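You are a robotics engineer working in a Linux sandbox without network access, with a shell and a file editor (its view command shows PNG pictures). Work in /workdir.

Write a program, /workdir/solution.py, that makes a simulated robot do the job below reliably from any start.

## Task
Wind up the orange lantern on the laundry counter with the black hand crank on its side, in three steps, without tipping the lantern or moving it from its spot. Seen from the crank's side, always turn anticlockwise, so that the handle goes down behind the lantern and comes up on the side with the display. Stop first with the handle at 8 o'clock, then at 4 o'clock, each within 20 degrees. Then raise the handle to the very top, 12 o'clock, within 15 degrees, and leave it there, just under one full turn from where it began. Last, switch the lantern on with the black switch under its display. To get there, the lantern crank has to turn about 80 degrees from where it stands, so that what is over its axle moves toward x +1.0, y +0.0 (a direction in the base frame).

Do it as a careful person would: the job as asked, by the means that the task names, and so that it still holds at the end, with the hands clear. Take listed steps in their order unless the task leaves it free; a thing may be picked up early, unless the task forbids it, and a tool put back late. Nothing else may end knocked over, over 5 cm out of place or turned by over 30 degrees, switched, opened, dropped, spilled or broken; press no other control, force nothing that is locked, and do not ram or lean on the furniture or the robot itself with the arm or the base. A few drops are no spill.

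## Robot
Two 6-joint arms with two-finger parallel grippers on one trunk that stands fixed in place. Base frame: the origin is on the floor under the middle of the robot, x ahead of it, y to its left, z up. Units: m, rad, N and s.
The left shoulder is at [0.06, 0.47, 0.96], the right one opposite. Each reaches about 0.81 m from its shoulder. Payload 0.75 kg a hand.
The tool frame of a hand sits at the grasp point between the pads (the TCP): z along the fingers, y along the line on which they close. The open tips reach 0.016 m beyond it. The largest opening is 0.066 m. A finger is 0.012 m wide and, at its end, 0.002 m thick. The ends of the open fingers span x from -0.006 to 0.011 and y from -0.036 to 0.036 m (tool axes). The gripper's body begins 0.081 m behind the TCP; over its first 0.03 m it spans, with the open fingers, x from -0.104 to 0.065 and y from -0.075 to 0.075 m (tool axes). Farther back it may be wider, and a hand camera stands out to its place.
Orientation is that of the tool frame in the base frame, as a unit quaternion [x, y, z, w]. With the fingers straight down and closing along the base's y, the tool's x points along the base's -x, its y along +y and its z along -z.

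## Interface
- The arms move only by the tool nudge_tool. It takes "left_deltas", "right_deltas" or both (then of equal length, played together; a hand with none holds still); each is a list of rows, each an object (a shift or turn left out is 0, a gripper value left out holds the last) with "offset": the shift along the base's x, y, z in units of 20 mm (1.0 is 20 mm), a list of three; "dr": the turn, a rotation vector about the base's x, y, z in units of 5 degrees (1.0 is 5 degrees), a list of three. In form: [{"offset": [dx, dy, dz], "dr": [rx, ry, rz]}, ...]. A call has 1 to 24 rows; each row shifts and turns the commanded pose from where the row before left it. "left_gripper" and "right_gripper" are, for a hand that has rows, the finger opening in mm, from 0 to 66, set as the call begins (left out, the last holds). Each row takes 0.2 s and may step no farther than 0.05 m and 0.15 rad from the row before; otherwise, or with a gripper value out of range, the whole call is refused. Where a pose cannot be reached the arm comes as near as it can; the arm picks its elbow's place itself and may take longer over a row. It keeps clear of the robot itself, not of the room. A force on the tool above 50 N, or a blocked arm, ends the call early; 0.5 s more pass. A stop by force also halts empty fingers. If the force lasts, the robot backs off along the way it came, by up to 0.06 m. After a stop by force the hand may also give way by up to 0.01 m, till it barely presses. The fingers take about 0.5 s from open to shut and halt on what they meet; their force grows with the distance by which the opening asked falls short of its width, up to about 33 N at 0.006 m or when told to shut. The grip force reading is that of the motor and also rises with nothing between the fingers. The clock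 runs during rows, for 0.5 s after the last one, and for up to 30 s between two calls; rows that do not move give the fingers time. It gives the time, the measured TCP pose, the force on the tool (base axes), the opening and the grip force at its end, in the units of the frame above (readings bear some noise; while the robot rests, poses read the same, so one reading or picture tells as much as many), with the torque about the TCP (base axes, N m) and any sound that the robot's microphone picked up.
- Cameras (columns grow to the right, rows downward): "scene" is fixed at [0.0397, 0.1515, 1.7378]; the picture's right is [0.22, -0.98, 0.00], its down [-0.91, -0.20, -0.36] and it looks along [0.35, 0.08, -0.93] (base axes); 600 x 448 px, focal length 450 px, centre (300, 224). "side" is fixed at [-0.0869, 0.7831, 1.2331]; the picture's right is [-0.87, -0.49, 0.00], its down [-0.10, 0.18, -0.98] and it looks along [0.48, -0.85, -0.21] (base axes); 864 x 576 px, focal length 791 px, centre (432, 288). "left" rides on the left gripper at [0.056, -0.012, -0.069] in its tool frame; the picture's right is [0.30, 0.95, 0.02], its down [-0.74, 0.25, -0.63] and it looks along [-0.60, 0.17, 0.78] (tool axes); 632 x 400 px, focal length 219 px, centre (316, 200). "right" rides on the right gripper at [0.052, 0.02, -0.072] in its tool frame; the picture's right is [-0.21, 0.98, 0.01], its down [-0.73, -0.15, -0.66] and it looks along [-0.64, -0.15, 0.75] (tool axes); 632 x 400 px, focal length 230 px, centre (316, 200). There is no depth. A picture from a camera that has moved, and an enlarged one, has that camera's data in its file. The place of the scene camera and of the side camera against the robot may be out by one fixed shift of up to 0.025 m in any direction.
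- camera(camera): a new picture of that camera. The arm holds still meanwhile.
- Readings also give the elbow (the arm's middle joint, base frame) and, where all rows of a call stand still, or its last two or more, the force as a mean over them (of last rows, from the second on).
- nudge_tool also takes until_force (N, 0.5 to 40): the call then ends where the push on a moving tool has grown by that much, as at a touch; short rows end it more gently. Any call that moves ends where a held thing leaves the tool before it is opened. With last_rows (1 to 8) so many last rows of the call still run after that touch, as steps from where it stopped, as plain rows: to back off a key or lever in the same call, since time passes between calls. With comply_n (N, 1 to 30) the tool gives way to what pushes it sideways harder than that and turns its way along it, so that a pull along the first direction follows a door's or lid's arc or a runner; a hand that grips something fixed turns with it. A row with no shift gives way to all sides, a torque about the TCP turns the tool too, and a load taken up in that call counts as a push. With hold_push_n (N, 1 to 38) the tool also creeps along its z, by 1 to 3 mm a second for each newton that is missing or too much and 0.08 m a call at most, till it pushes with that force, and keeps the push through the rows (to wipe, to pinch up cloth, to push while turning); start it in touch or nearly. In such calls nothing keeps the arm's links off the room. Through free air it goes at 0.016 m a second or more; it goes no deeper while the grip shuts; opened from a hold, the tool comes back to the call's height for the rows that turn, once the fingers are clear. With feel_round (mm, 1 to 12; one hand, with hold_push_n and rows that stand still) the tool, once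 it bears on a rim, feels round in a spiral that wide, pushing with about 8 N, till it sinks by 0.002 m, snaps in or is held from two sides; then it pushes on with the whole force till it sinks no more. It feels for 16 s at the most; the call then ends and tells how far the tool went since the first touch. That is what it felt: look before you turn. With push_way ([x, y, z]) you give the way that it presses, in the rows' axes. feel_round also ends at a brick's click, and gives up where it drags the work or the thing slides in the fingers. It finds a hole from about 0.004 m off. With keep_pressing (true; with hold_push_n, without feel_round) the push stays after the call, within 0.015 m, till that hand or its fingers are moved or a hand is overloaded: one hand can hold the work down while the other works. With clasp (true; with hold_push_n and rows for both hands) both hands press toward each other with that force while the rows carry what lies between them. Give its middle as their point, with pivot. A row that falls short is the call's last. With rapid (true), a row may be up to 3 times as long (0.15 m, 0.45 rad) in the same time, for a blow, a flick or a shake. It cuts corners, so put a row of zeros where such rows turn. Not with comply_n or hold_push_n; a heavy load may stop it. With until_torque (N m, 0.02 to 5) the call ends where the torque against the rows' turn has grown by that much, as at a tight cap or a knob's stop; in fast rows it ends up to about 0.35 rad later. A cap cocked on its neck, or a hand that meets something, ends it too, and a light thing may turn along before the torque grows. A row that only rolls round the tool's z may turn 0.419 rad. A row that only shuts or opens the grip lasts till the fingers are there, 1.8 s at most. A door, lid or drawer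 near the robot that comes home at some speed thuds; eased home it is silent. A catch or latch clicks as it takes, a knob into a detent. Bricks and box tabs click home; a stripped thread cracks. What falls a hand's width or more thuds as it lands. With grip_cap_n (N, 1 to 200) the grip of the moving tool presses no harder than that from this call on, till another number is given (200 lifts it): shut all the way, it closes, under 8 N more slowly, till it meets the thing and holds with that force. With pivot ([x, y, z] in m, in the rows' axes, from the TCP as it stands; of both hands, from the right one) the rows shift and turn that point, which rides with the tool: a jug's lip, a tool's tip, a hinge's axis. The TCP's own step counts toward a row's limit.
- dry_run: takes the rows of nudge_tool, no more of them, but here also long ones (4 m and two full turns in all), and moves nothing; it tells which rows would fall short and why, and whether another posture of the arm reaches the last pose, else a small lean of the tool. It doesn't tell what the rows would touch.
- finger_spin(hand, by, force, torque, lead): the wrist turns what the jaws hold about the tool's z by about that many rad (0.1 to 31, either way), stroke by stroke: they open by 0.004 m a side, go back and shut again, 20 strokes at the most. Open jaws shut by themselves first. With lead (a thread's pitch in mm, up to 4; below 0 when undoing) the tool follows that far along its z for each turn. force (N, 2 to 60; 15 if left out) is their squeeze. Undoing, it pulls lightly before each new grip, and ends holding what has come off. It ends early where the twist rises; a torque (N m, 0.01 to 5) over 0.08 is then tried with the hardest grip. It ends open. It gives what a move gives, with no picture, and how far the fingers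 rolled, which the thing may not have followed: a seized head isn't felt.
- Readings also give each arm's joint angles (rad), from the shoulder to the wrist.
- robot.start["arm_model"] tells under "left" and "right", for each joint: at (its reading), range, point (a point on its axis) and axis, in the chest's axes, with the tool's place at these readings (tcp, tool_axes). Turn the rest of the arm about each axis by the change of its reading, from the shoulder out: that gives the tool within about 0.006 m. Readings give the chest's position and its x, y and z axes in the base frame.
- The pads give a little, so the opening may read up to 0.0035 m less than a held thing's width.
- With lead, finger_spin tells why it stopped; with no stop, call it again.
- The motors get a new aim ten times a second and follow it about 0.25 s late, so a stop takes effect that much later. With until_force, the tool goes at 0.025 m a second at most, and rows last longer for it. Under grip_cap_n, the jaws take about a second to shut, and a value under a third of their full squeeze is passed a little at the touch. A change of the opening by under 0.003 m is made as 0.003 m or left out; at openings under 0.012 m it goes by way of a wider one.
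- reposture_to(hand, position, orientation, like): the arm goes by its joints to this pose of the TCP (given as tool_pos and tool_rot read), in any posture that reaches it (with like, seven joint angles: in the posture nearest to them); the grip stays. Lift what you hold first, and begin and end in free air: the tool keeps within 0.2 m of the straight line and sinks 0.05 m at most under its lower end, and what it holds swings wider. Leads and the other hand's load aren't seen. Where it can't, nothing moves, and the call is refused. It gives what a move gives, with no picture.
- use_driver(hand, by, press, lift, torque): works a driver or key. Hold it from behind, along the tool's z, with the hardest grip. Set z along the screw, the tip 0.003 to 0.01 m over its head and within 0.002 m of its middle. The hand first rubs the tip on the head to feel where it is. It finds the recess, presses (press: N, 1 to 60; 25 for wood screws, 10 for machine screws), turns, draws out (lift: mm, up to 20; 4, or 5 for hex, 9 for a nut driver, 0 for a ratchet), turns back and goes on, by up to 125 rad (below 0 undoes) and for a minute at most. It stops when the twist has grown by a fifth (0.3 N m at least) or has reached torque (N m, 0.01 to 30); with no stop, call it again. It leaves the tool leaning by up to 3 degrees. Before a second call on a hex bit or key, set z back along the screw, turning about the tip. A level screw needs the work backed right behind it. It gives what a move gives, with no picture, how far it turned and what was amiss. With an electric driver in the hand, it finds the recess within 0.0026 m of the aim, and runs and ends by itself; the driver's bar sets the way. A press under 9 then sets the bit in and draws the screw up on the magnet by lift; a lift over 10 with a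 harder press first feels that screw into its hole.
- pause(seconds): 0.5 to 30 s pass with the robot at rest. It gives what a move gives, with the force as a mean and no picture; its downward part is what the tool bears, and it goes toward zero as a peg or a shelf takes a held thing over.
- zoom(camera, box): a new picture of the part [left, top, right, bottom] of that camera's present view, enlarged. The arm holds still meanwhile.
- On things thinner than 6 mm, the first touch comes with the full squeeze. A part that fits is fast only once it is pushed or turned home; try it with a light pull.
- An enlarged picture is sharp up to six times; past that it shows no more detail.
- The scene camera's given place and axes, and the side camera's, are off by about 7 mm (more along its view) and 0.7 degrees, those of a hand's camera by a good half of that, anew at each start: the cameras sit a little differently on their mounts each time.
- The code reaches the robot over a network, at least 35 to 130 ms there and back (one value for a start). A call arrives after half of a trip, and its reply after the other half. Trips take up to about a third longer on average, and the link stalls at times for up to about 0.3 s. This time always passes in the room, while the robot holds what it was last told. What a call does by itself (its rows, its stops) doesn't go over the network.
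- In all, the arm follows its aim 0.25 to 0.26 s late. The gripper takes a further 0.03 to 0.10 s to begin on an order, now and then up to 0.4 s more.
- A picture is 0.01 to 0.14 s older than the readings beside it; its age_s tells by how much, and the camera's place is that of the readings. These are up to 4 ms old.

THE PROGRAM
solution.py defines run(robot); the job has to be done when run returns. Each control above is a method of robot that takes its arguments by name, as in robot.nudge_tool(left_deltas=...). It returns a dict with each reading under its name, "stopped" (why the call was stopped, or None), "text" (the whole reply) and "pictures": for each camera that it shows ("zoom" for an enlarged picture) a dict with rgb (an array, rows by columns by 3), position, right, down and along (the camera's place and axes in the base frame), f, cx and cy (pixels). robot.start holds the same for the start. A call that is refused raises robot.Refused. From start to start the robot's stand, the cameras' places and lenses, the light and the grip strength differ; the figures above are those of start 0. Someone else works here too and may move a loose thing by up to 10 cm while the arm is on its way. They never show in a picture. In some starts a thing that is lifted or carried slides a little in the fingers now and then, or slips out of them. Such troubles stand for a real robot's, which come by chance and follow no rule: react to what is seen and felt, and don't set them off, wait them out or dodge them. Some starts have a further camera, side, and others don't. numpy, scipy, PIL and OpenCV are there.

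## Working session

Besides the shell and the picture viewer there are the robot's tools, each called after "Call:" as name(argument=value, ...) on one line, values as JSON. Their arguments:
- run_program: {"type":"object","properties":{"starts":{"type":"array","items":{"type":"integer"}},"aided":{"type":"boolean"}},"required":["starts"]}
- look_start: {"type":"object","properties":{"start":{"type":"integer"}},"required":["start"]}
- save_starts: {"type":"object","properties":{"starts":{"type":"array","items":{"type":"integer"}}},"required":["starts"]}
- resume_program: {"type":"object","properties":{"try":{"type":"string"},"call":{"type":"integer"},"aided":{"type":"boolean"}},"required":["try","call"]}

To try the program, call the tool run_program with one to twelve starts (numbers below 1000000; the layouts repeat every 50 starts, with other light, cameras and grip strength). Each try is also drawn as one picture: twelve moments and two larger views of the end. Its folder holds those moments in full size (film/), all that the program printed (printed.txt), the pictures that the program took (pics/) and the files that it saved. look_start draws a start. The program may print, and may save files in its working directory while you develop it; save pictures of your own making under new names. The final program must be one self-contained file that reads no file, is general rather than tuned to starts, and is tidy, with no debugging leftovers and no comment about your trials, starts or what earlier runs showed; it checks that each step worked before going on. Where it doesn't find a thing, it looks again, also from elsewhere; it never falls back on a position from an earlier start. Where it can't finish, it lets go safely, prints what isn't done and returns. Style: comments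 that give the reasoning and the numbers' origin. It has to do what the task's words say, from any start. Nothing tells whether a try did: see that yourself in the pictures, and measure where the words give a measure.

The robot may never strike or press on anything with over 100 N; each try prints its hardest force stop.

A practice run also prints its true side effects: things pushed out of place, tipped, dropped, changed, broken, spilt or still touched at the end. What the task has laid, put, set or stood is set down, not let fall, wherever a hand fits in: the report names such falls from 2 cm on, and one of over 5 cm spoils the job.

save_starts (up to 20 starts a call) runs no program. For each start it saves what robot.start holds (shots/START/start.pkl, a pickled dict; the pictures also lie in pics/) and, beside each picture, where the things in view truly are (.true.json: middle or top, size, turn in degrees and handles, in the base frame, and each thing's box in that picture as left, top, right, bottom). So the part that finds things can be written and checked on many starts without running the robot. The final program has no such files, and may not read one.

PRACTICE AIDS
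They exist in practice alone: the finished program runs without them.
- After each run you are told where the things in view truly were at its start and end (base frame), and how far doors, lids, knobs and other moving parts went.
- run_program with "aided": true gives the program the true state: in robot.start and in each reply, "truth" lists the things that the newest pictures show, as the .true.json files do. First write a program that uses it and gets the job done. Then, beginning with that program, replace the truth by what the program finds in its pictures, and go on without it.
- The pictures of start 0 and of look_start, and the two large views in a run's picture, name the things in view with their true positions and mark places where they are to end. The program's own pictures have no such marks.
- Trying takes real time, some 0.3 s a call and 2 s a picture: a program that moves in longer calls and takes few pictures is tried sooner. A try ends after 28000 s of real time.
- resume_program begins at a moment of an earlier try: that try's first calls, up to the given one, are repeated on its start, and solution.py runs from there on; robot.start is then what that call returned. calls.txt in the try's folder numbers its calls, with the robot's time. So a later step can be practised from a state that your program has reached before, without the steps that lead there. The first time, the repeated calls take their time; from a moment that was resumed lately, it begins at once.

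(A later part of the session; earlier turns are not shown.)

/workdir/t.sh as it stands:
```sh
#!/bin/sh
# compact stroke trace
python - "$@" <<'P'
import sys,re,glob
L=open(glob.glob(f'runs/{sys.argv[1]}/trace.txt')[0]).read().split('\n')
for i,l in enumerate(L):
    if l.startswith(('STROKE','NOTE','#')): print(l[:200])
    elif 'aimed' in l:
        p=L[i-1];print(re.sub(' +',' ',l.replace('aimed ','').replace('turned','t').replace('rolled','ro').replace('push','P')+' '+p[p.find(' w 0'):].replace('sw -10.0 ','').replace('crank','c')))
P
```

Call:
run_program(starts=[102,701,754,805,860,912,964,1018,1072,1126,1177,1213], aided=true)

```text
start 102: the program ran to its end; ended at 448 s after 276 calls; force stops 0; side effects: lantern was pushed out of place; picture: runs/043_start102/film.png
truly, at the start (base frame, m): lantern crank middle [0.412, 0.158, 0.981], turned to 40.0 degrees (shut 0.0, open 360.0); lantern switch middle [0.418, 0.064, 0.919], turned to -10.0 degrees (shut -10.0, open 10.0); wind-up lantern middle [0.447, 0.104, 0.986], turned -37.0 degrees; canvas shoe middle [0.469, -0.239, 0.912], turned 3.0 degrees; hand towel middle [0.466, 0.59, 0.936], its own corners [[0.298, 0.548, 0.818], [0.617, 0.595, 0.808], [0.627, 0.612, 0.84], [0.311, 0.596, 0.82]], 12% lying open; shoe dryer button middle [0.575, -0.266, 0.895], slid to -0.0 (shut 0.0, open 0.003); tea towel middle [0.61, 0.521, 1.188], its own corners [[0.467, 0.502, 1.085], [0.741, 0.519, 1.094], [0.746, 0.55, 1.087], [0.476, 0.523, 1.096]], 12% lying open
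truly, at the end (base frame, m): lantern crank middle [0.354, 0.023, 0.921], turned to 180.1 degrees (shut 0.0, open 360.0); lantern switch middle [0.42, -0.019, 0.919], turned to -10.0 degrees (shut -10.0, open 10.0); wind-up lantern middle [0.414, 0.03, 0.986], turned 6.0 degrees; canvas shoe middle [0.469, -0.239, 0.912], turned 3.0 degrees; shoe dryer button middle [0.575, -0.266, 0.895], slid to -0.0 (shut 0.0, open 0.003)
truly, parts that move: lantern crank turns from 0 (shut) to 360 (open) degrees: 40 at the start, 40 to 180.3 on the way, 180.1 at the end; lantern switch turns from -10 (shut) to 10 (open) degrees: -10 at the start, -10 to -10 on the way, -10 at the end; shoe dryer button slides from 0 (shut) to 3 (open) mm: -0 at the start, -0 to -0 on the way, -0 at the end; sewing drawer slides from 0 (shut) to 390 (open) mm: 0 at the start, 0 to 0 on the way, 0 at the end
The handle rests -1 degrees from 8 o'clock.
Letting go: the holding hand is off the cap
Letting go: the holding hand is off the cap
Letting go: the holding hand is off the cap
Letting go: the holding hand is off the cap
Not done: bringing the handle to rest at 4 o'clock
Not done: bringing the handle to rest at 12 o'clock
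Not done: switching the lantern on
Not done: turning the lantern back to face as it did
{'tilt': 0, 'back': 1.1, 'top': 180.3, 'shift': 81, 'yaw': 44.0, 't': 448.0} || crank 180.1 sw -10.0 d[-33 -74] yaw +43 tilt 0 [] []

start 701: the program ran to its end; ended at 213 s after 117 calls; force stops 0; side effects: none; picture: runs/043_start701/film.png
truly, at the start (base frame, m): lantern crank middle [0.506, 0.106, 0.98], turned to 40.0 degrees (shut 0.0, open 360.0); lantern switch middle [0.43, 0.051, 0.919], turned to -10.0 degrees (shut -10.0, open 10.0); wind-up lantern middle [0.48, 0.047, 0.985], turned -94.0 degrees; canvas shoe middle [0.411, -0.297, 0.911], turned -8.0 degrees; shoe dryer button middle [0.509, -0.344, 0.894], slid to -0.0 (shut 0.0, open 0.003)
truly, at the end (base frame, m): lantern crank middle [0.483, 0.109, 0.988], turned to 356.9 degrees (shut 0.0, open 360.0); lantern switch middle [0.43, 0.052, 0.919], turned to 10.0 degrees (shut -10.0, open 10.0); wind-up lantern middle [0.48, 0.048, 0.985], turned -95.0 degrees; canvas shoe middle [0.411, -0.297, 0.911], turned -8.0 degrees; tea towel middle [0.699, 0.421, 1.188], its own corners [[0.555, 0.431, 1.085], [0.826, 0.394, 1.094], [0.838, 0.422, 1.087], [0.567, 0.449, 1.096]], 12% lying open; hand towel middle [0.571, 0.517, 0.936], its own corners [[0.398, 0.509, 0.818], [0.72, 0.492, 0.807], [0.733, 0.507, 0.839], [0.42, 0.553, 0.819]], 12% lying open; shoe dryer middle [0.685, -0.248, 0.944], turned -95.0 degrees
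truly, parts that move: lantern crank turns from 0 (shut) to 360 (open) degrees: 40 at the start, 40 to 356.9 on the way, 356.9 at the end; lantern switch turns from -10 (shut) to 10 (open) degrees: -10 at the start, -10 to 10 on the way, 10 at the end; shoe dryer button slides from 0 (shut) to 3 (open) mm: -0 at the start, -0 to -0 on the way, -0 at the end; sewing drawer slides from 0 (shut) to 390 (open) mm: 0 at the start, 0 to 0 on the way, 0 at the end
The handle rests +4 degrees from 8 o'clock.
The handle rests +1 degrees from 4 o'clock.
The handle rests -4 degrees from 12 o'clock.
The switch has clicked over.
{'tilt': 0, 'back': 0.4, 'top': 356.9, 'shift': 1, 'yaw': 1.0, 't': 212.3} || crank 356.9 sw 10.0 d[0 1] yaw -1 tilt 0 [] ['pressed 3 [-54.9  -1.4  55.4] ']

start 754: the program ran to its end; ended at 298 s after 172 calls; force stops 0; side effects: none; picture: runs/043_start754/film.png
truly, at the start (base frame, m): lantern crank middle [0.428, 0.119, 0.979], turned to 40.0 degrees (shut 0.0, open 360.0); lantern switch middle [0.427, 0.025, 0.917], turned to -10.0 degrees (shut -10.0, open 10.0); wind-up lantern middle [0.459, 0.062, 0.984], turned -41.0 degrees; canvas shoe middle [0.418, -0.27, 0.91], turned -5.0 degrees; shoe dryer button middle [0.519, -0.312, 0.893], slid to -0.0 (shut 0.0, open 0.003); hand towel middle [0.534, 0.55, 0.934], its own corners [[0.362, 0.533, 0.816], [0.684, 0.534, 0.806], [0.697, 0.549, 0.838], [0.382, 0.579, 0.818]], 12% lying open; tea towel middle [0.667, 0.462, 1.186], its own corners [[0.523, 0.464, 1.083], [0.796, 0.442, 1.092], [0.806, 0.471, 1.085], [0.534, 0.483, 1.094]], 12% lying open
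truly, at the end (base frame, m): lantern crank middle [0.41, 0.092, 0.987], turned to 357.2 degrees (shut 0.0, open 360.0); lantern switch middle [0.43, 0.018, 0.918], turned to 10.0 degrees (shut -10.0, open 10.0); wind-up lantern middle [0.46, 0.058, 0.984], turned -36.0 degrees; canvas shoe middle [0.418, -0.27, 0.91], turned -5.0 degrees; shoe dryer button middle [0.519, -0.312, 0.893], slid to -0.0 (shut 0.0, open 0.003); shoe dryer middle [0.69, -0.207, 0.943], turned -92.0 degrees
truly, parts that move: lantern crank turns from 0 (shut) to 360 (open) degrees: 40 at the start, 40 to 357.2 on the way, 357.2 at the end; lantern switch turns from -10 (shut) to 10 (open) degrees: -10 at the start, -10 to 10 on the way, 10 at the end; shoe dryer button slides from 0 (shut) to 3 (open) mm: -0 at the start, -0 to -0 on the way, -0 at the end; sewing drawer slides from 0 (shut) to 390 (open) mm: 48.5 at the start, 48.5 to 48.5 on the way, 48.5 at the end; tweezers arm turns from 0 (shut) to 3 (open) degrees: -0 at the start, -0 to -0 on the way, -0 at the end
The handle rests -1 degrees from 8 o'clock.
The handle rests +0 degrees from 4 o'clock.
The handle rests -2 degrees from 12 o'clock.
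The switch has clicked over.
{'tilt': 0, 'back': 0.3, 'top': 357.2, 'shift': 4, 'yaw': 5.0, 't': 298.3} || crank 357.2 sw 10.0 d[ 1 -4] yaw +5 tilt 0 [] ['pressed 9 [-53.5  -1.4  62.5] ']

start 805: the program ran to its end; ended at 331 s after 190 calls; force stops 0; side effects: none; picture: runs/043_start805/film.png
truly, at the start (base frame, m): lantern crank middle [0.425, 0.105, 0.993], turned to 40.0 degrees (shut 0.0, open 360.0); lantern switch middle [0.347, 0.052, 0.932], turned to -10.0 degrees (shut -10.0, open 10.0); wind-up lantern middle [0.396, 0.046, 0.998], turned -96.0 degrees; canvas shoe middle [0.334, -0.285, 0.924], turned -7.0 degrees; hand towel middle [0.481, 0.53, 0.948], its own corners [[0.308, 0.52, 0.831], [0.63, 0.508, 0.82], [0.643, 0.523, 0.852], [0.329, 0.565, 0.832]], 12% lying open; tea towel middle [0.61, 0.437, 1.201], its own corners [[0.466, 0.444, 1.098], [0.738, 0.411, 1.107], [0.749, 0.44, 1.099], [0.478, 0.463, 1.109]], 12% lying open; shoe dryer middle [0.607, -0.233, 0.957], turned -94.0 degrees
truly, at the end (base frame, m): lantern crank middle [0.396, 0.11, 1.001], turned to 358.7 degrees (shut 0.0, open 360.0); lantern switch middle [0.342, 0.055, 0.932], turned to 10.0 degrees (shut -10.0, open 10.0); wind-up lantern middle [0.391, 0.05, 0.998], turned -96.0 degrees; canvas shoe middle [0.334, -0.285, 0.924], turned -7.0 degrees; tea towel middle [0.61, 0.437, 1.201], its own corners [[0.466, 0.444, 1.098], [0.738, 0.411, 1.107], [0.749, 0.44, 1.099], [0.478, 0.463, 1.109]], 12% lying open; shoe dryer middle [0.607, -0.233, 0.957], turned -94.0 degrees
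truly, parts that move: lantern crank turns from 0 (shut) to 360 (open) degrees: 40 at the start, 40 to 358.7 on the way, 358.7 at the end; lantern switch turns from -10 (shut) to 10 (open) degrees: -10 at the start, -10 to 10 on the way, 10 at the end; shoe dryer button slides from 0 (shut) to 3 (open) mm: -0 at the start, -0 to -0 on the way, -0 at the end; sewing drawer slides from 0 (shut) to 390 (open) mm: 0 at the start, 0 to 0 on the way, 0 at the end
The handle rests -0 degrees from 8 o'clock.
The handle rests +2 degrees from 4 o'clock.
The handle rests -1 degrees from 12 o'clock.
The switch has clicked over.
{'tilt': 0, 'back': 1.8, 'top': 358.7, 'shift': 7, 'yaw': 1.0, 't': 330.9} || crank 358.7 sw 10.0 d[-5  4] yaw +0 tilt 0 [] ['pressed 3 [-53.9   0.6  53.6] ']

start 860: the simulator could not run this start; take another

start 912: the program ran to its end; ended at 269 s after 159 calls; force stops 0; side effects: none; picture: runs/043_start912/film.png
truly, at the start (base frame, m): lantern crank middle [0.497, 0.122, 0.983], turned to 40.0 degrees (shut 0.0, open 360.0); lantern switch middle [0.405, 0.137, 0.921], turned to -10.0 degrees (shut -10.0, open 10.0); wind-up lantern middle [0.437, 0.099, 0.987], turned -139.0 degrees; canvas shoe middle [0.42, -0.287, 0.913], turned -1.0 degrees; tea towel middle [0.625, 0.49, 1.19], its own corners [[0.482, 0.485, 1.087], [0.755, 0.475, 1.096], [0.764, 0.505, 1.089], [0.492, 0.505, 1.098]], 12% lying open; shoe dryer button middle [0.512, -0.29, 0.896], slid to -0.0 (shut 0.0, open 0.003); hand towel middle [0.489, 0.572, 0.938], its own corners [[0.317, 0.547, 0.82], [0.639, 0.562, 0.81], [0.651, 0.579, 0.842], [0.335, 0.594, 0.821]], 12% lying open
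truly, at the end (base frame, m): lantern crank middle [0.483, 0.139, 0.991], turned to 357.9 degrees (shut 0.0, open 360.0); lantern switch middle [0.405, 0.136, 0.922], turned to 10.0 degrees (shut -10.0, open 10.0); wind-up lantern middle [0.438, 0.098, 0.987], turned -139.0 degrees; canvas shoe middle [0.42, -0.287, 0.913], turned -1.0 degrees; shoe dryer button middle [0.512, -0.29, 0.896], slid to -0.0 (shut 0.0, open 0.003); tea towel middle [0.625, 0.49, 1.19], its own corners [[0.482, 0.485, 1.087], [0.755, 0.475, 1.096], [0.764, 0.505, 1.089], [0.492, 0.505, 1.098]], 12% lying open; hand towel middle [0.489, 0.572, 0.938], its own corners [[0.317, 0.547, 0.82], [0.639, 0.562, 0.81], [0.651, 0.579, 0.842], [0.335, 0.594, 0.821]], 12% lying open; shoe dryer middle [0.678, -0.178, 0.946], turned -89.0 degrees
truly, parts that move: lantern crank turns from 0 (shut) to 360 (open) degrees: 40 at the start, 39.9 to 357.9 on the way, 357.9 at the end; lantern switch turns from -10 (shut) to 10 (open) degrees: -10 at the start, -10 to 10 on the way, 10 at the end; shoe dryer button slides from 0 (shut) to 3 (open) mm: -0 at the start, -0 to -0 on the way, -0 at the end; sewing drawer slides from 0 (shut) to 390 (open) mm: 43 at the start, 43 to 43 on the way, 43 at the end
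The handle rests +1 degrees from 8 o'clock.
The handle rests -2 degrees from 4 o'clock.
The handle rests -2 degrees from 12 o'clock.
The switch has clicked over.
{'tilt': 0, 'back': 1.3, 'top': 357.9, 'shift': 1, 'yaw': 1.0, 't': 268.7} || crank 357.9 sw 10.0 d[ 1 -1] yaw +0 tilt 0 [] ['pressed 3 [-53.4  -0.7  57.5] ']

start 964: the program ran to its end; ended at 203 s after 115 calls; force stops 0; side effects: none; picture: runs/043_start964/film.png
truly, at the start (base frame, m): lantern crank middle [0.449, 0.154, 0.98], turned to 40.0 degrees (shut 0.0, open 360.0); lantern switch middle [0.381, 0.09, 0.919], turned to -10.0 degrees (shut -10.0, open 10.0); wind-up lantern middle [0.43, 0.092, 0.985], turned -87.0 degrees; canvas shoe middle [0.385, -0.249, 0.911], turned -5.0 degrees; tea towel middle [0.631, 0.484, 1.188], its own corners [[0.487, 0.485, 1.085], [0.759, 0.464, 1.094], [0.769, 0.493, 1.087], [0.498, 0.504, 1.096]], 12% lying open; hand towel middle [0.497, 0.572, 0.936], its own corners [[0.325, 0.554, 0.818], [0.647, 0.556, 0.807], [0.66, 0.572, 0.839], [0.345, 0.6, 0.819]], 12% lying open; shoe dryer button middle [0.486, -0.291, 0.894], slid to -0.0 (shut 0.0, open 0.003)
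truly, at the end (base frame, m): lantern crank middle [0.425, 0.153, 0.988], turned to 356.5 degrees (shut 0.0, open 360.0); lantern switch middle [0.38, 0.091, 0.919], turned to 10.0 degrees (shut -10.0, open 10.0); wind-up lantern middle [0.43, 0.093, 0.985], turned -88.0 degrees; canvas shoe middle [0.385, -0.249, 0.911], turned -5.0 degrees; shoe dryer button middle [0.486, -0.291, 0.894], slid to -0.0 (shut 0.0, open 0.003); shoe dryer middle [0.657, -0.185, 0.944], turned -92.0 degrees; tea towel middle [0.631, 0.484, 1.188], its own corners [[0.487, 0.485, 1.085], [0.759, 0.464, 1.094], [0.769, 0.493, 1.087], [0.498, 0.504, 1.096]], 12% lying open
truly, parts that move: lantern crank turns from 0 (shut) to 360 (open) degrees: 40 at the start, 40 to 356.5 on the way, 356.5 at the end; lantern switch turns from -10 (shut) to 10 (open) degrees: -10 at the start, -10 to 10 on the way, 10 at the end; shoe dryer button slides from 0 (shut) to 3 (open) mm: -0 at the start, -0 to -0 on the way, -0 at the end; sewing drawer slides from 0 (shut) to 390 (open) mm: 0 at the start, 0 to 0 on the way, 0 at the end
The handle rests +0 degrees from 8 o'clock.
The handle rests -1 degrees from 4 o'clock.
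The handle rests -3 degrees from 12 o'clock.
The switch has clicked over.
{'tilt': 0, 'back': 1.8, 'top': 356.5, 'shift': 1, 'yaw': 1.0, 't': 202.9} || crank 356.5 sw 10.0 d[0 1] yaw -1 tilt 0 [] ['pressed 3 [-53.9   0.4  55. ] ']

start 1018: the program ran to its end; ended at 228 s after 133 calls; force stops 0; side effects: none; picture: runs/043_start1018/film.png
truly, at the start (base frame, m): lantern crank middle [0.418, 0.114, 0.992], turned to 40.0 degrees (shut 0.0, open 360.0); lantern switch middle [0.419, 0.02, 0.93], turned to -10.0 degrees (shut -10.0, open 10.0); wind-up lantern middle [0.45, 0.058, 0.996], turned -40.0 degrees; hand towel middle [0.478, 0.547, 0.947], its own corners [[0.307, 0.516, 0.829], [0.629, 0.541, 0.819], [0.64, 0.558, 0.851], [0.324, 0.564, 0.83]], 12% lying open; tea towel middle [0.618, 0.469, 1.199], its own corners [[0.474, 0.459, 1.096], [0.748, 0.458, 1.105], [0.755, 0.488, 1.098], [0.484, 0.479, 1.107]], 12% lying open; canvas shoe middle [0.425, -0.28, 0.922], turned 0.0 degrees
truly, at the end (base frame, m): lantern crank middle [0.403, 0.097, 1.0], turned to 358.3 degrees (shut 0.0, open 360.0); lantern switch middle [0.418, 0.021, 0.931], turned to 10.0 degrees (shut -10.0, open 10.0); wind-up lantern middle [0.45, 0.059, 0.996], turned -40.0 degrees; canvas shoe middle [0.425, -0.28, 0.922], turned 0.0 degrees; shoe dryer button middle [0.528, -0.314, 0.905], slid to -0.0 (shut 0.0, open 0.003); tea towel middle [0.618, 0.469, 1.199], its own corners [[0.474, 0.459, 1.096], [0.748, 0.458, 1.105], [0.755, 0.488, 1.098], [0.484, 0.479, 1.107]], 12% lying open
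truly, parts that move: lantern crank turns from 0 (shut) to 360 (open) degrees: 40 at the start, 39.5 to 358.3 on the way, 358.3 at the end; lantern switch turns from -10 (shut) to 10 (open) degrees: -10 at the start, -10 to 10 on the way, 10 at the end; sewing drawer slides from 0 (shut) to 390 (open) mm: 55 at the start, 55 to 55 on the way, 55 at the end; shoe dryer button slides from 0 (shut) to 3 (open) mm: -0 at the start, -0 to -0 on the way, -0 at the end
The handle rests -0 degrees from 8 o'clock.
The handle rests +1 degrees from 4 o'clock.
The handle rests -2 degrees from 12 o'clock.
The switch has clicked over.
{'tilt': 0, 'back': 3.6, 'top': 358.3, 'shift': 1, 'yaw': 0, 't': 228.3} || crank 358.3 sw 10.0 d[0 1] yaw +0 tilt 0 [] ['pressed 6 [-54.9  -0.1  55. ] ']

start 1072: the program ran to its end; ended at 316 s after 195 calls; force stops 1, the hardest at 56 N; side effects: airer was pushed out of place; airer towel was pushed out of place; airer hand towel was pushed out of place; airer guest towel was pushed out of place; airer face cloth was pushed out of place; picture: runs/043_start1072/film.png
truly, at the start (base frame, m): lantern crank middle [0.455, 0.067, 0.994], turned to 40.0 degrees (shut 0.0, open 360.0); lantern switch middle [0.446, -0.026, 0.932], turned to -10.0 degrees (shut -10.0, open 10.0); wind-up lantern middle [0.482, 0.008, 0.999], turned -46.0 degrees; canvas shoe middle [0.426, -0.328, 0.925], turned -7.0 degrees; hand towel middle [0.569, 0.488, 0.949], its own corners [[0.396, 0.477, 0.831], [0.718, 0.467, 0.821], [0.731, 0.482, 0.853], [0.417, 0.522, 0.833]], 12% lying open; shoe dryer button middle [0.525, -0.373, 0.908], slid to -0.0 (shut 0.0, open 0.003)
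truly, at the end (base frame, m): lantern crank middle [0.402, 0.019, 0.98], turned to 290.8 degrees (shut 0.0, open 360.0); lantern switch middle [0.423, -0.04, 0.932], turned to -10.0 degrees (shut -10.0, open 10.0); wind-up lantern middle [0.463, -0.012, 0.999], turned -55.0 degrees; canvas shoe middle [0.426, -0.328, 0.925], turned -7.0 degrees; hand towel middle [0.514, 0.347, 0.947], its own corners [[0.355, 0.275, 0.838], [0.661, 0.378, 0.823], [0.669, 0.401, 0.839], [0.365, 0.322, 0.824]], 13% lying open; shoe dryer button middle [0.525, -0.373, 0.908], slid to -0.0 (shut 0.0, open 0.003); tea towel middle [0.665, 0.304, 1.201], its own corners [[0.522, 0.249, 1.103], [0.786, 0.323, 1.1], [0.8, 0.363, 1.106], [0.54, 0.285, 1.103]], 13% lying open
truly, parts that move: lantern crank turns from 0 (shut) to 360 (open) degrees: 40 at the start, 40 to 290.8 on the way, 290.8 at the end; lantern switch turns from -10 (shut) to 10 (open) degrees: -10 at the start, -10 to -10 on the way, -10 at the end; shoe dryer button slides from 0 (shut) to 3 (open) mm: -0 at the start, -0 to -0 on the way, -0 at the end; sewing drawer slides from 0 (shut) to 390 (open) mm: 0 at the start, 0 to 0 on the way, 0 at the end
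Letting go: the left arm was held up on its way
The handle rests -2 degrees from 8 o'clock.
The handle rests +0 degrees from 4 o'clock.
Letting go: the holding hand is off the cap
While letting go: the left arm was held up on its way
While letting go: the left arm was held up on its way
While letting go: the right arm was held up on its way
Letting go: the left arm was held up on its way
While letting go: the right arm was held up on its way
Letting go: the left arm was held up on its way
While letting go: the right arm was held up on its way
Not done: bringing the handle to rest at 12 o'clock
Not done: switching the lantern on
{'tilt': 9, 'back': 0.1, 'top': 290.8, 'shift': 29, 'yaw': 9.0, 't': 316.1} || crank 290.8 sw -10.0 d[-19 -20] yaw -9 tilt 0 ['NOTE stopped in row 18 (left hand): the force on the tool passed its limit at 56 N (the re', "NOTE None {'the left forearm leant on something, up to 31 N': ''}", "NOTE None {'the left forearm leant on something, up to 21 N': ''}", "NOTE None {'the left forearm leant on something, up to 12 N': ''}"] []

start 1126: the program ran to its end; ended at 329 s after 177 calls; force stops 0; side effects: none; picture: runs/043_start1126/film.png
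truly, at the start (base frame, m): lantern crank middle [0.502, 0.104, 0.978], turned to 40.0 degrees (shut 0.0, open 360.0); lantern switch middle [0.409, 0.117, 0.917], turned to -10.0 degrees (shut -10.0, open 10.0); wind-up lantern middle [0.442, 0.08, 0.983], turned -138.0 degrees; canvas shoe middle [0.445, -0.265, 0.909], turned 1.0 degrees; hand towel middle [0.473, 0.563, 0.934], its own corners [[0.303, 0.528, 0.816], [0.624, 0.562, 0.806], [0.635, 0.579, 0.837], [0.318, 0.575, 0.817]], 12% lying open; tea towel middle [0.614, 0.49, 1.186], its own corners [[0.471, 0.476, 1.083], [0.745, 0.483, 1.092], [0.751, 0.513, 1.085], [0.48, 0.496, 1.094]], 12% lying open; shoe dryer button middle [0.55, -0.296, 0.892], slid to -0.0 (shut 0.0, open 0.003)
truly, at the end (base frame, m): lantern crank middle [0.485, 0.122, 0.986], turned to 356.0 degrees (shut 0.0, open 360.0); lantern switch middle [0.409, 0.117, 0.918], turned to 10.0 degrees (shut -10.0, open 10.0); wind-up lantern middle [0.442, 0.08, 0.983], turned -138.0 degrees; canvas shoe middle [0.445, -0.265, 0.909], turned 1.0 degrees; shoe dryer button middle [0.55, -0.296, 0.892], slid to -0.0 (shut 0.0, open 0.003); tea towel middle [0.614, 0.49, 1.186], its own corners [[0.471, 0.476, 1.083], [0.745, 0.483, 1.092], [0.751, 0.513, 1.085], [0.48, 0.496, 1.094]], 12% lying open
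truly, parts that move: lantern crank turns from 0 (shut) to 360 (open) degrees: 40 at the start, 40 to 356 on the way, 356 at the end; lantern switch turns from -10 (shut) to 10 (open) degrees: -10 at the start, -10 to 10 on the way, 10 at the end; shoe dryer button slides from 0 (shut) to 3 (open) mm: -0 at the start, -0 to -0 on the way, -0 at the end; sewing drawer slides from 0 (shut) to 390 (open) mm: 0 at the start, 0 to 0 on the way, 0 at the end
The handle rests -0 degrees from 8 o'clock.
The handle rests -1 degrees from 4 o'clock.
The handle rests -4 degrees from 12 o'clock.
The switch has clicked over.
{'tilt': 0, 'back': 0.7, 'top': 356.0, 'shift': 1, 'yaw': 0, 't': 328.9} || crank 356.0 sw 10.0 d[0 0] yaw +0 tilt 0 [] ['pressed 3 [-54.3  -0.2  54.9] ']

start 1177: the program ran to its end; ended at 314 s after 191 calls; force stops 0; side effects: none; picture: runs/043_start1177/film.png
truly, at the start (base frame, m): lantern crank middle [0.485, 0.045, 0.995], turned to 40.0 degrees (shut 0.0, open 360.0); lantern switch middle [0.393, 0.063, 0.934], turned to -10.0 degrees (shut -10.0, open 10.0); wind-up lantern middle [0.424, 0.024, 1.0], turned -142.0 degrees; canvas shoe middle [0.361, -0.307, 0.926], turned -9.0 degrees; hand towel middle [0.536, 0.503, 0.951], its own corners [[0.363, 0.499, 0.833], [0.685, 0.476, 0.822], [0.698, 0.49, 0.854], [0.386, 0.543, 0.834]], 12% lying open; tea towel middle [0.663, 0.406, 1.203], its own corners [[0.519, 0.417, 1.1], [0.79, 0.376, 1.109], [0.801, 0.404, 1.102], [0.532, 0.436, 1.111]], 12% lying open; shoe dryer middle [0.637, -0.264, 0.959], turned -96.0 degrees
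truly, at the end (base frame, m): lantern crank middle [0.471, 0.063, 1.003], turned to 357.1 degrees (shut 0.0, open 360.0); lantern switch middle [0.394, 0.063, 0.934], turned to 10.0 degrees (shut -10.0, open 10.0); wind-up lantern middle [0.425, 0.024, 1.0], turned -141.0 degrees; canvas shoe middle [0.361, -0.307, 0.926], turned -9.0 degrees; tea towel middle [0.663, 0.406, 1.203], its own corners [[0.519, 0.417, 1.1], [0.79, 0.376, 1.109], [0.801, 0.404, 1.102], [0.532, 0.436, 1.111]], 12% lying open; shoe dryer middle [0.637, -0.264, 0.959], turned -96.0 degrees; hand towel middle [0.536, 0.503, 0.951], its own corners [[0.363, 0.499, 0.833], [0.685, 0.476, 0.822], [0.698, 0.49, 0.854], [0.386, 0.543, 0.834]], 12% lying open
truly, parts that move: lantern crank turns from 0 (shut) to 360 (open) degrees: 40 at the start, 39.3 to 357.1 on the way, 357.1 at the end; lantern switch turns from -10 (shut) to 10 (open) degrees: -10 at the start, -10 to 10 on the way, 10 at the end; sewing drawer slides from 0 (shut) to 390 (open) mm: 0 at the start, 0 to 0 on the way, 0 at the end; shoe dryer button slides from 0 (shut) to 3 (open) mm: -0 at the start, -0 to -0 on the way, -0 at the end
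The handle rests -0 degrees from 8 o'clock.
The handle rests +1 degrees from 4 o'clock.
The handle rests -3 degrees from 12 o'clock.
The switch has clicked over.
{'tilt': 0, 'back': 2.4, 'top': 357.1, 'shift': 1, 'yaw': 1.0, 't': 314.4} || crank 357.1 sw 10.0 d[1 0] yaw +1 tilt 0 [] ['pressed 3 [-55.5   1.6  51.9] ']

start 1213: the program ran to its end; ended at 442 s after 258 calls; force stops 0; side effects: none; picture: runs/043_start1213/film.png
truly, at the start (base frame, m): lantern crank middle [0.546, -0.074, 0.987], turned to 40.0 degrees (shut 0.0, open 360.0); lantern switch middle [0.454, -0.057, 0.925], turned to -10.0 degrees (shut -10.0, open 10.0); wind-up lantern middle [0.485, -0.095, 0.991], turned -141.0 degrees; canvas shoe middle [0.421, -0.443, 0.917], turned -8.0 degrees; shoe dryer button middle [0.519, -0.49, 0.9], slid to -0.0 (shut 0.0, open 0.003); hand towel middle [0.583, 0.37, 0.942], its own corners [[0.41, 0.362, 0.824], [0.732, 0.345, 0.814], [0.746, 0.36, 0.846], [0.433, 0.407, 0.825]], 12% lying open
truly, at the end (base frame, m): lantern crank middle [0.525, -0.056, 0.994], turned to 354.2 degrees (shut 0.0, open 360.0); lantern switch middle [0.449, -0.059, 0.926], turned to 10.0 degrees (shut -10.0, open 10.0); wind-up lantern middle [0.481, -0.097, 0.991], turned -140.0 degrees; canvas shoe middle [0.421, -0.443, 0.917], turned -8.0 degrees; shoe dryer button middle [0.519, -0.49, 0.9], slid to -0.0 (shut 0.0, open 0.003); tea towel middle [0.711, 0.274, 1.194], its own corners [[0.567, 0.284, 1.091], [0.839, 0.246, 1.1], [0.85, 0.275, 1.093], [0.58, 0.302, 1.102]], 12% lying open
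truly, parts that move: lantern crank turns from 0 (shut) to 360 (open) degrees: 40 at the start, 40 to 354.2 on the way, 354.2 at the end; lantern switch turns from -10 (shut) to 10 (open) degrees: -10 at the start, -10 to 10 on the way, 10 at the end; shoe dryer button slides from 0 (shut) to 3 (open) mm: -0 at the start, -0 to -0 on the way, -0 at the end; sewing drawer slides from 0 (shut) to 390 (open) mm: 0 at the start, 0 to 0 on the way, 0 at the end
The handle rests -2 degrees from 8 o'clock.
The handle rests -2 degrees from 4 o'clock.
The handle rests -5 degrees from 12 o'clock.
The switch has clicked over.
{'tilt': 0, 'back': 0.6, 'top': 354.2, 'shift': 8, 'yaw': 18.0, 't': 442.4} || crank 354.2 sw 10.0 d[-4 -2] yaw +1 tilt 0 ["NOTE None {'the left upper arm leant on something, up to 7 N': ''}", "NOTE None {'the left upper arm leant on something, up to 17 N': ''}", "NOTE None {'the left upper arm leant on something, up to 8 N': ''}"] ['pressed 0 [-55.6  -0.1  54.8] ']
```

```bash
cd /workdir && ./t.sh 043_start102 | grep -v -E 'sweep' | sed 's/ tilt 0//; s/sw -10.0//; s/ est [0-9.]*//' | cut -c1-120 | head -75
```

```text
# held 18.0 [4.6, 5.0, 32.2] gap 0.08378597981020648
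# seat [1.2 0.9 0.5] || crank 40.0  d[ 0 -1] yaw +0
STROKE 38/110:80 e10 False
 8.0 t 1.3 ro 9.7 P [7. 0. 0.] felt [11.6 -0.3 -0.5] r 45.1 a 75.9 w 0.016 || c 40.3 d[ 0 -1] yaw +0
 9.3 t 6.4 ro 19.0 P [9.7 0.2 0.2] felt [ 8.6 -3.6 1.3] r 46.1 a 76.0 w 0.0151 || c 43.7 d[ 0 -1] yaw +0
 14.4 t 13.9 ro 28.8 P [10.8 2. -0.4] felt [ 9.1 -3.3 0.3] r 49.4 a 76.7 w 0.0137 || c 47.0 d[ 0 -1] yaw +0
# seat [1.3 0.4 0.5] || crank 47.1  d[ 0 -1] yaw +0
STROKE 38/102:73 e10 True
 8.0 t 5.7 ro 9.7 P [10.8 0. 0. ] felt [10.8 -1.2 -0.5] r 45.0 a 77.6 w 0.016 || c 51.2 d[ 0 -1] yaw +0
 13.7 t 15.3 ro 19.5 P [11.8 0.6 0.3] felt [ 9.7 -2.5 0.9] r 47.3 a 77.7 w 0.0146 || c 58.6 d[ 0 -1] yaw +0
 23.3 t 24.7 ro 28.9 P [11.1 1.9 -0.2] felt [ 9.4 -1.8 1.4] r 47.4 a 77.8 w 0.0146 || c 67.6 d[ 0 -1] yaw +0
 32.7 t 32.8 ro 38.6 P [10.5 2.8 -0.9] felt [10.1 -0.8 -1.1] r 48.5 a 78.1 w 0.014 || c 74.8 d[ 0 -1] yaw +0
 40.8 t 39.4 ro 48.2 P [10.5 3.2 -0.3] felt [10.7 -0.5 -0.3] r 48.8 a 78.2 w 0.014 || c 80.4 d[ 0 -1] yaw +0
 47.4 t 45.1 ro 57.7 P [11.1 3.5 -0.2] felt [11.9 -1.4 -1.7] r 49.3 a 78.3 w 0.0137 || c 84.6 d[ 0 -1] yaw +0
 53.1 t 53.1 ro 67.3 P [12. 4.2 0.7] felt [11.2 0.7 -0.8] r 49.3 a 78.1 w 0.0134 || c 92.3 d[ 0 -1] yaw +0
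 61.1 t 60.9 ro 76.5 P [12. 3.9 1.1] felt [ 9.3 -1. 2.6] r 49.3 a 78.1 w 0.0134 || c 100.2 d[ 0 -1] yaw +0
 68.9 t 69.6 ro 85.5 P [12.1 4.4 -0.2] felt [ 9.2 -2.1 1.3] r 49.4 a 78.2 w 0.0134 || c 108.7 d[ 0 -1] yaw +0
 72.6 t 72.8 ro 89.2 P [11.8 5.4 -0.9] felt [10.4 -0.6 -0.3] r 49.4 a 78.1 w 0.0134 || c 111.7 d[ 0 -1] yaw +0
# seat [1.4 0.4 0.5] || crank 111.7  d[ 0 -1] yaw +0
STROKE 42/54:8 e12 True
 8.0 t 7.9 ro 9.2 P [9.4 0. 0. ] felt [ 9.5 -0.8 -0.3] r 45.5 a 75.6 w 0.0157 || c 118.4 d[ 0 -1] yaw +0
# seat [1.4 0.4 0.5] || crank 118.5  d[ 0 -1] yaw +0
# stop 118.53968446753606 || crank 118.5  d[ 0 -1] yaw +0
STROKE 34/50:40 e9 True
 8.0 t 6.7 ro 9.2 P [8.2 0. 0. ] felt [ 9.7 -1.5 0. ] r 44.4 a 76.6 w 0.0165 || c 123.9 d[ 0 -1] yaw +0
 14.7 t 11.7 ro 18.7 P [ 8.7 0.8 -0. ] felt [ 9.7 -0.2 -0.6] r 45.0 a 76.8 w 0.0162 || c 128.7 d[ 0 -1] yaw +0
 19.7 t 19.5 ro 28.1 P [9.9 0.9 0.3] felt [10.4 -1.2 -1.3] r 45.3 a 77.0 w 0.0162 || c 136.5 d[ 0 -1] yaw +0
 27.5 t 28.1 ro 37.7 P [10. 1.5 0.9] felt [11.3 -0.2 3.7] r 45.3 a 77.4 w 0.0162 || c 144.8 d[ 0 -1] yaw +0
 36.1 t 37.3 ro 47.0 P [ 9.8 1.6 -0.9] felt [10.1 0.7 0.6] r 45.1 a 77.5 w 0.0162 || c 153.5 d[ 0 -1] yaw +0
 40.5 t 42.7 ro 51.8 P [ 9.3 1.2 -1.2] felt [ 6.7 1.4 -0.7] r 44.8 a 77.7 w 0.0157 || c 155.0 d[-1 -2] yaw +2
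# seat [1.8 1.4 0.5] || crank 155.0  d[-1 -2] yaw +2
STROKE 38/46:42 e3 True
 8.0 t 10.2 ro 9.7 P [7.7 0. 0. ] felt [ 5.5 0. -0. ] r 43.6 a 74.9 w 0.0157 || c 155.0 d[-1 -6] yaw +6
 18.2 t 16.6 ro 19.5 P [ 6.8 -0. 0. ] felt [5.5 0. 3. ] r 44.3 a 75.1 w 0.0151 || c 155.5 d[-2 -8] yaw +8
 24.6 t 22.6 ro 29.2 P [ 7.5 -0. -1.5] felt [ 7.2 -3.6 4.8] r 45.8 a 74.8 w 0.0151 || c 159.7 d[-3 -9] yaw +9
 30.6 t 26.2 ro 39.2 P [ 8.3 1.8 -3.9] felt [ 9.7 -5.1 0.1] r 47.8 a 74.7 w 0.0146 || c 161.4 d[-3 -9] yaw +9
 34.2 t 34.0 ro 49.2 P [10. 4.3 -3.9] felt [ 6.8 -4.3 3.8] r 50.4 a 75.4 w 0.0143 || c 164.7 d[ -6 -11] yaw +9
# seat [6.4 9.1 0.5] || crank 164.8  d[ -6 -11] yaw +9
STROKE 34/30:37 e4 True
 8.0 t 12.4 ro 9.6 P [10. 0. 0.] felt [6.7 4.2 1.2] r 43.1 a 74.5 w 0.0168 || c 167.9 d[ -6 -14] yaw +13
 20.4 t 21.7 ro 19.2 P [ 8.2 -2.1 -0.6] felt [4.6 0.5 1.7] r 44.0 a 73.6 w 0.0168 || c 169.2 d[ -7 -17] yaw +16
 29.7 t 25.9 ro 29.4 P [ 7.7 -2.4 -1.5] felt [ 4.8 -0.1 2.7] r 45.3 a 73.4 w 0.0168 || c 169.4 d[ -7 -19] yaw +17
 33.9 t 28.3 ro 39.3 P [ 9.2 -2.3 -2.8] felt [ 5.9 -1.7 3.2] r 46.9 a 73.2 w 0.0165 || c 169.5 d[ -7 -20] yaw +18
 36.3 t 30.5 ro 49.5 P [11.5 -1.4 -4.4] felt [ 6.7 -0.4 1.2] r 48.4 a 73.2 w 0.016 || c 170.1 d[ -7 -20] yaw +18
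# seat [ 8.1 17.6  0.5] || crank 170.1  d[ -8 -20] yaw +18
# TROUBLE the holding hand is off the cap
# held 19.0 [4.2, 11.0, 34.5] gap 0.07910164232843334
# seat [0.8 1.3 1. ] || crank 170.1  d[ -9 -21] yaw +17
STROKE 38/18:35 e6 False
 8.0 t 13.7 ro 10.2 P [13.8 0. 0. ] felt [7.1 1.5 2.1] r 46.9 a 76.1 w 0.0151 || c 170.8 d[-10 -26] yaw +22
 21.7 t 22.1 ro 19.8 P [11.5 -0.8 -1.1] felt [ 5.8 -2.1 4.1] r 49.1 a 75.2 w 0.0151 || c 177.5 d[-10 -27] yaw +23
 30.1 t 25.5 ro 29.8 P [11.3 0.3 -3.1] felt [ 6.7 -1.3 3.3] r 51.0 a 75.0 w 0.0146 || c 179.0 d[-10 -28] yaw +23
# seat [1.7 6.4 1. ] || crank 179.0  d[-10 -28] yaw +23
STROKE 34/6:30 e6 True
 8.0 t 13.6 ro 9.8 P [11.3 0. 0. ] felt [ 5.4 -3.8 3.3] r 46.4 a 76.4 w 0.0162 || c 179.2 d[-13 -33] yaw +27
 21.6 t 20.0 ro 19.4 P [ 9.1 1.9 -1.6] felt [ 6.1 -4.7 2.4] r 49.3 a 75.9 w 0.0157 || c 179.4 d[-13 -35] yaw +30
 28.0 t 23.3 ro 28.9 P [ 9.7 4.2 -2.8] felt [ 6.9 -3.9 1.6] r 51.9 a 75.3 w 0.0151 || c 180.3 d[-13 -37] yaw +31
# seat [ 4.8 12.3  0.1] || crank 180.3  d[-13 -37] yaw +31
STROKE 42/-10:20 e4 True
 8.0 t 9.9 ro 9.4 P [9.7 0. 0. ] felt [ 6. -4.3 3.9] r 48.6 a 76.4 w 0.0146 || c 180.3 d[-14 -40] yaw +34
 17.9 t 16.0 ro 18.8 P [ 9. 2.2 -2. ] felt [ 8.4 -1.3 0.4] r 51.4 a 75.5 w 0.0143 || c 180.3 d[-14 -42] yaw +36
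# seat [ 5.8 17.8  0.1] || crank 180.3  d[-14 -42] yaw +36
# TROUBLE the holding hand is off the cap
# held 20.0 [0.9, 4.2, 32.6] gap 0.07618371160450317
# seat [0.8 0.1 1.1] || crank 180.3  d[-14 -42] yaw +36
# turned -4.2140085328473615 || crank 180.3  d[-15 -45] yaw +32
# turned -7.158779474510054 || crank 180.3  d[-17 -47] yaw +29
# turned -10.101837676644434 || crank 180.3  d[-18 -48] yaw +26
STROKE 42/-14:15 e3 False
 8.0 t 11.0 ro 9.4 P [9. 0. 0.] felt [ 6.7 -0.2 -0.9] r 48.3 a 76.6 w 0.0146 || c 179.9 d[-20 -52] yaw +30
 14.9 t 14.1 ro 14.4 P [7.8 0.1 0.4] felt [ 7.2 -0.8 0.9] r 49.2 a 76.5 w 0.0146 || c 180.0 d[-20 -53] yaw +31
# seat [5.  7.6 0.4] || crank 180.0  d[-20 -53] yaw +31
STROKE 34/-14:15 e4 True
 8.0 t 7.6 ro 9.7 P [8.1 0. 0. ] felt [2.8 1.3 3.1] r 46.9 a 76.3 w 0.0157 || c 179.8 d[-21 -55] yaw +34
 14.8 t 13.7 ro 18.2 P [ 8.2 -0.7 -1.5] felt [4.9 1.4 1.9] r 48.7 a 75.8 w 0.0151 || c 179.8 d[-21 -57] yaw +36
```

```bash
cd /workdir && grep -n -m1 -B22 -A8 'NOTE' runs/043_start1072/trace.txt | sed 's/ sw -10.0//' | cut -c1-210; grep -n -B3 -A1 'leant' runs/043_start1213/trace.txt | cut -c1-160
```

```text
1-   pic 0 q0.72 n73 [15.5 22.8  3.9] [ 0.  -0.  10.9  0. ] crank 40.0 sup 0.00 0 chi 0 || crank 40.0 d[0 0] yaw +0 tilt 0
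2-   pic 1 q0.70 n453 [-1.   0.8  1.9] [ 0.1  0.1 33.1 -0.3] crank 39.7 sup 0.71 79 chi 2 || crank 40.0 d[0 0] yaw +0 tilt 0
3:NOTE stopped in row 18 (left hand): the force on the tool passed its limit at 56 N (the readings are from after the stop); the commanded pose is now the measured one {'stopped in row 18 (left hand)': 'the for
4-  7.8 l 36  err [-21.  262.2   0.3] [15.5 18.7 20.3] F [-1 -3  6] w 0.066 || crank 40.0 d[0 0] yaw +0 tilt 0
5-# TROUBLE the left arm was held up on its way
6-  9.1 l 4  err [-21.  262.3   0.3] [15.5 18.7 20.2] F [-1 -2  5] w 0.066 || crank 40.0 d[0 0] yaw +0 tilt 0
7- 12.6 l 14  err [ 0.1  2.  -4.7] [ 1.3  0.2 -0.7] F [-12  16 -10] w 0.0659 || crank 40.0 d[0 0] yaw +0 tilt 0
8- 14.0 r 4   F [ -8 -12  -9] w 0.066 || crank 40.0 d[0 0] yaw +0 tilt 0
9- 17.6 r 15  err [0.3 0.  0.9] [ 0.1 -0.1  0.3] F [ 9 15  9] w 0.066 || crank 40.0 d[0 0] yaw +0 tilt 0
10-   pic 2 q0.72 n73 [15.7 23.1 -1.7] [-0.   0.   0.5 -0. ] crank 39.7 sup 0.00 0 chi 0 || crank 40.0 d[0 0] yaw +0 tilt 0
11-   pic 3 q0.55 n456 [-1.   0.5  1.7] [ 0.   0.1 44.3  1. ] crank 40.8 sup 0.39 80 chi 1 || crank 40.0 d[0 0] yaw +0 tilt 0
71-STROKE 50/70:11 e2 False
72- 88.5 l 8  err [ 0.6  0.2 -6.4] [ 0.1  0.4 -0. ] F [ 18 -13  -7] w 0.0403 || crank 84.6 sw -10.0 d[-3 -4] yaw +17 tilt 0
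73-105.4 l 51  err [0.1 0.8 2. ] [ 0.6 -0.4  0.1] F [ 15 -20  10] w 0.0403 || crank 84.6 sw -10.0 d[-3 -4] yaw +17 tilt 0
74:NOTE None {'the left upper arm leant on something, up to 7 N': ''}
75:NOTE None {'the left upper arm leant on something, up to 17 N': ''}
76-115.0 l 28  err [-4.4 -5.3  6.8] [-0.2 -0.5 -0.7] F [-23  13   4] w 0.0403 || crank 84.6 sw -10.0 d[-3 -4] yaw +17 tilt 0
77-   pic 19 q0.59 n225 [-0.6 -0.4 -0.1] [-0.3 -0.4  0.1  0.2] crank 86.0 sup 0.49 88 chi 1 || crank 84.6 sw -10.0 d[-3 -4] yaw +17 tilt 0
78:NOTE None {'the left upper arm leant on something, up to 8 N': ''}
79-118.3 l 9  err [ 1.9  1.7 -9.3] [0.3 0.3 0. ] F [ 25 -18  -7] w 0.0403 || crank 84.6 sw -10.0 d[-3 -4] yaw +17 tilt 0
```

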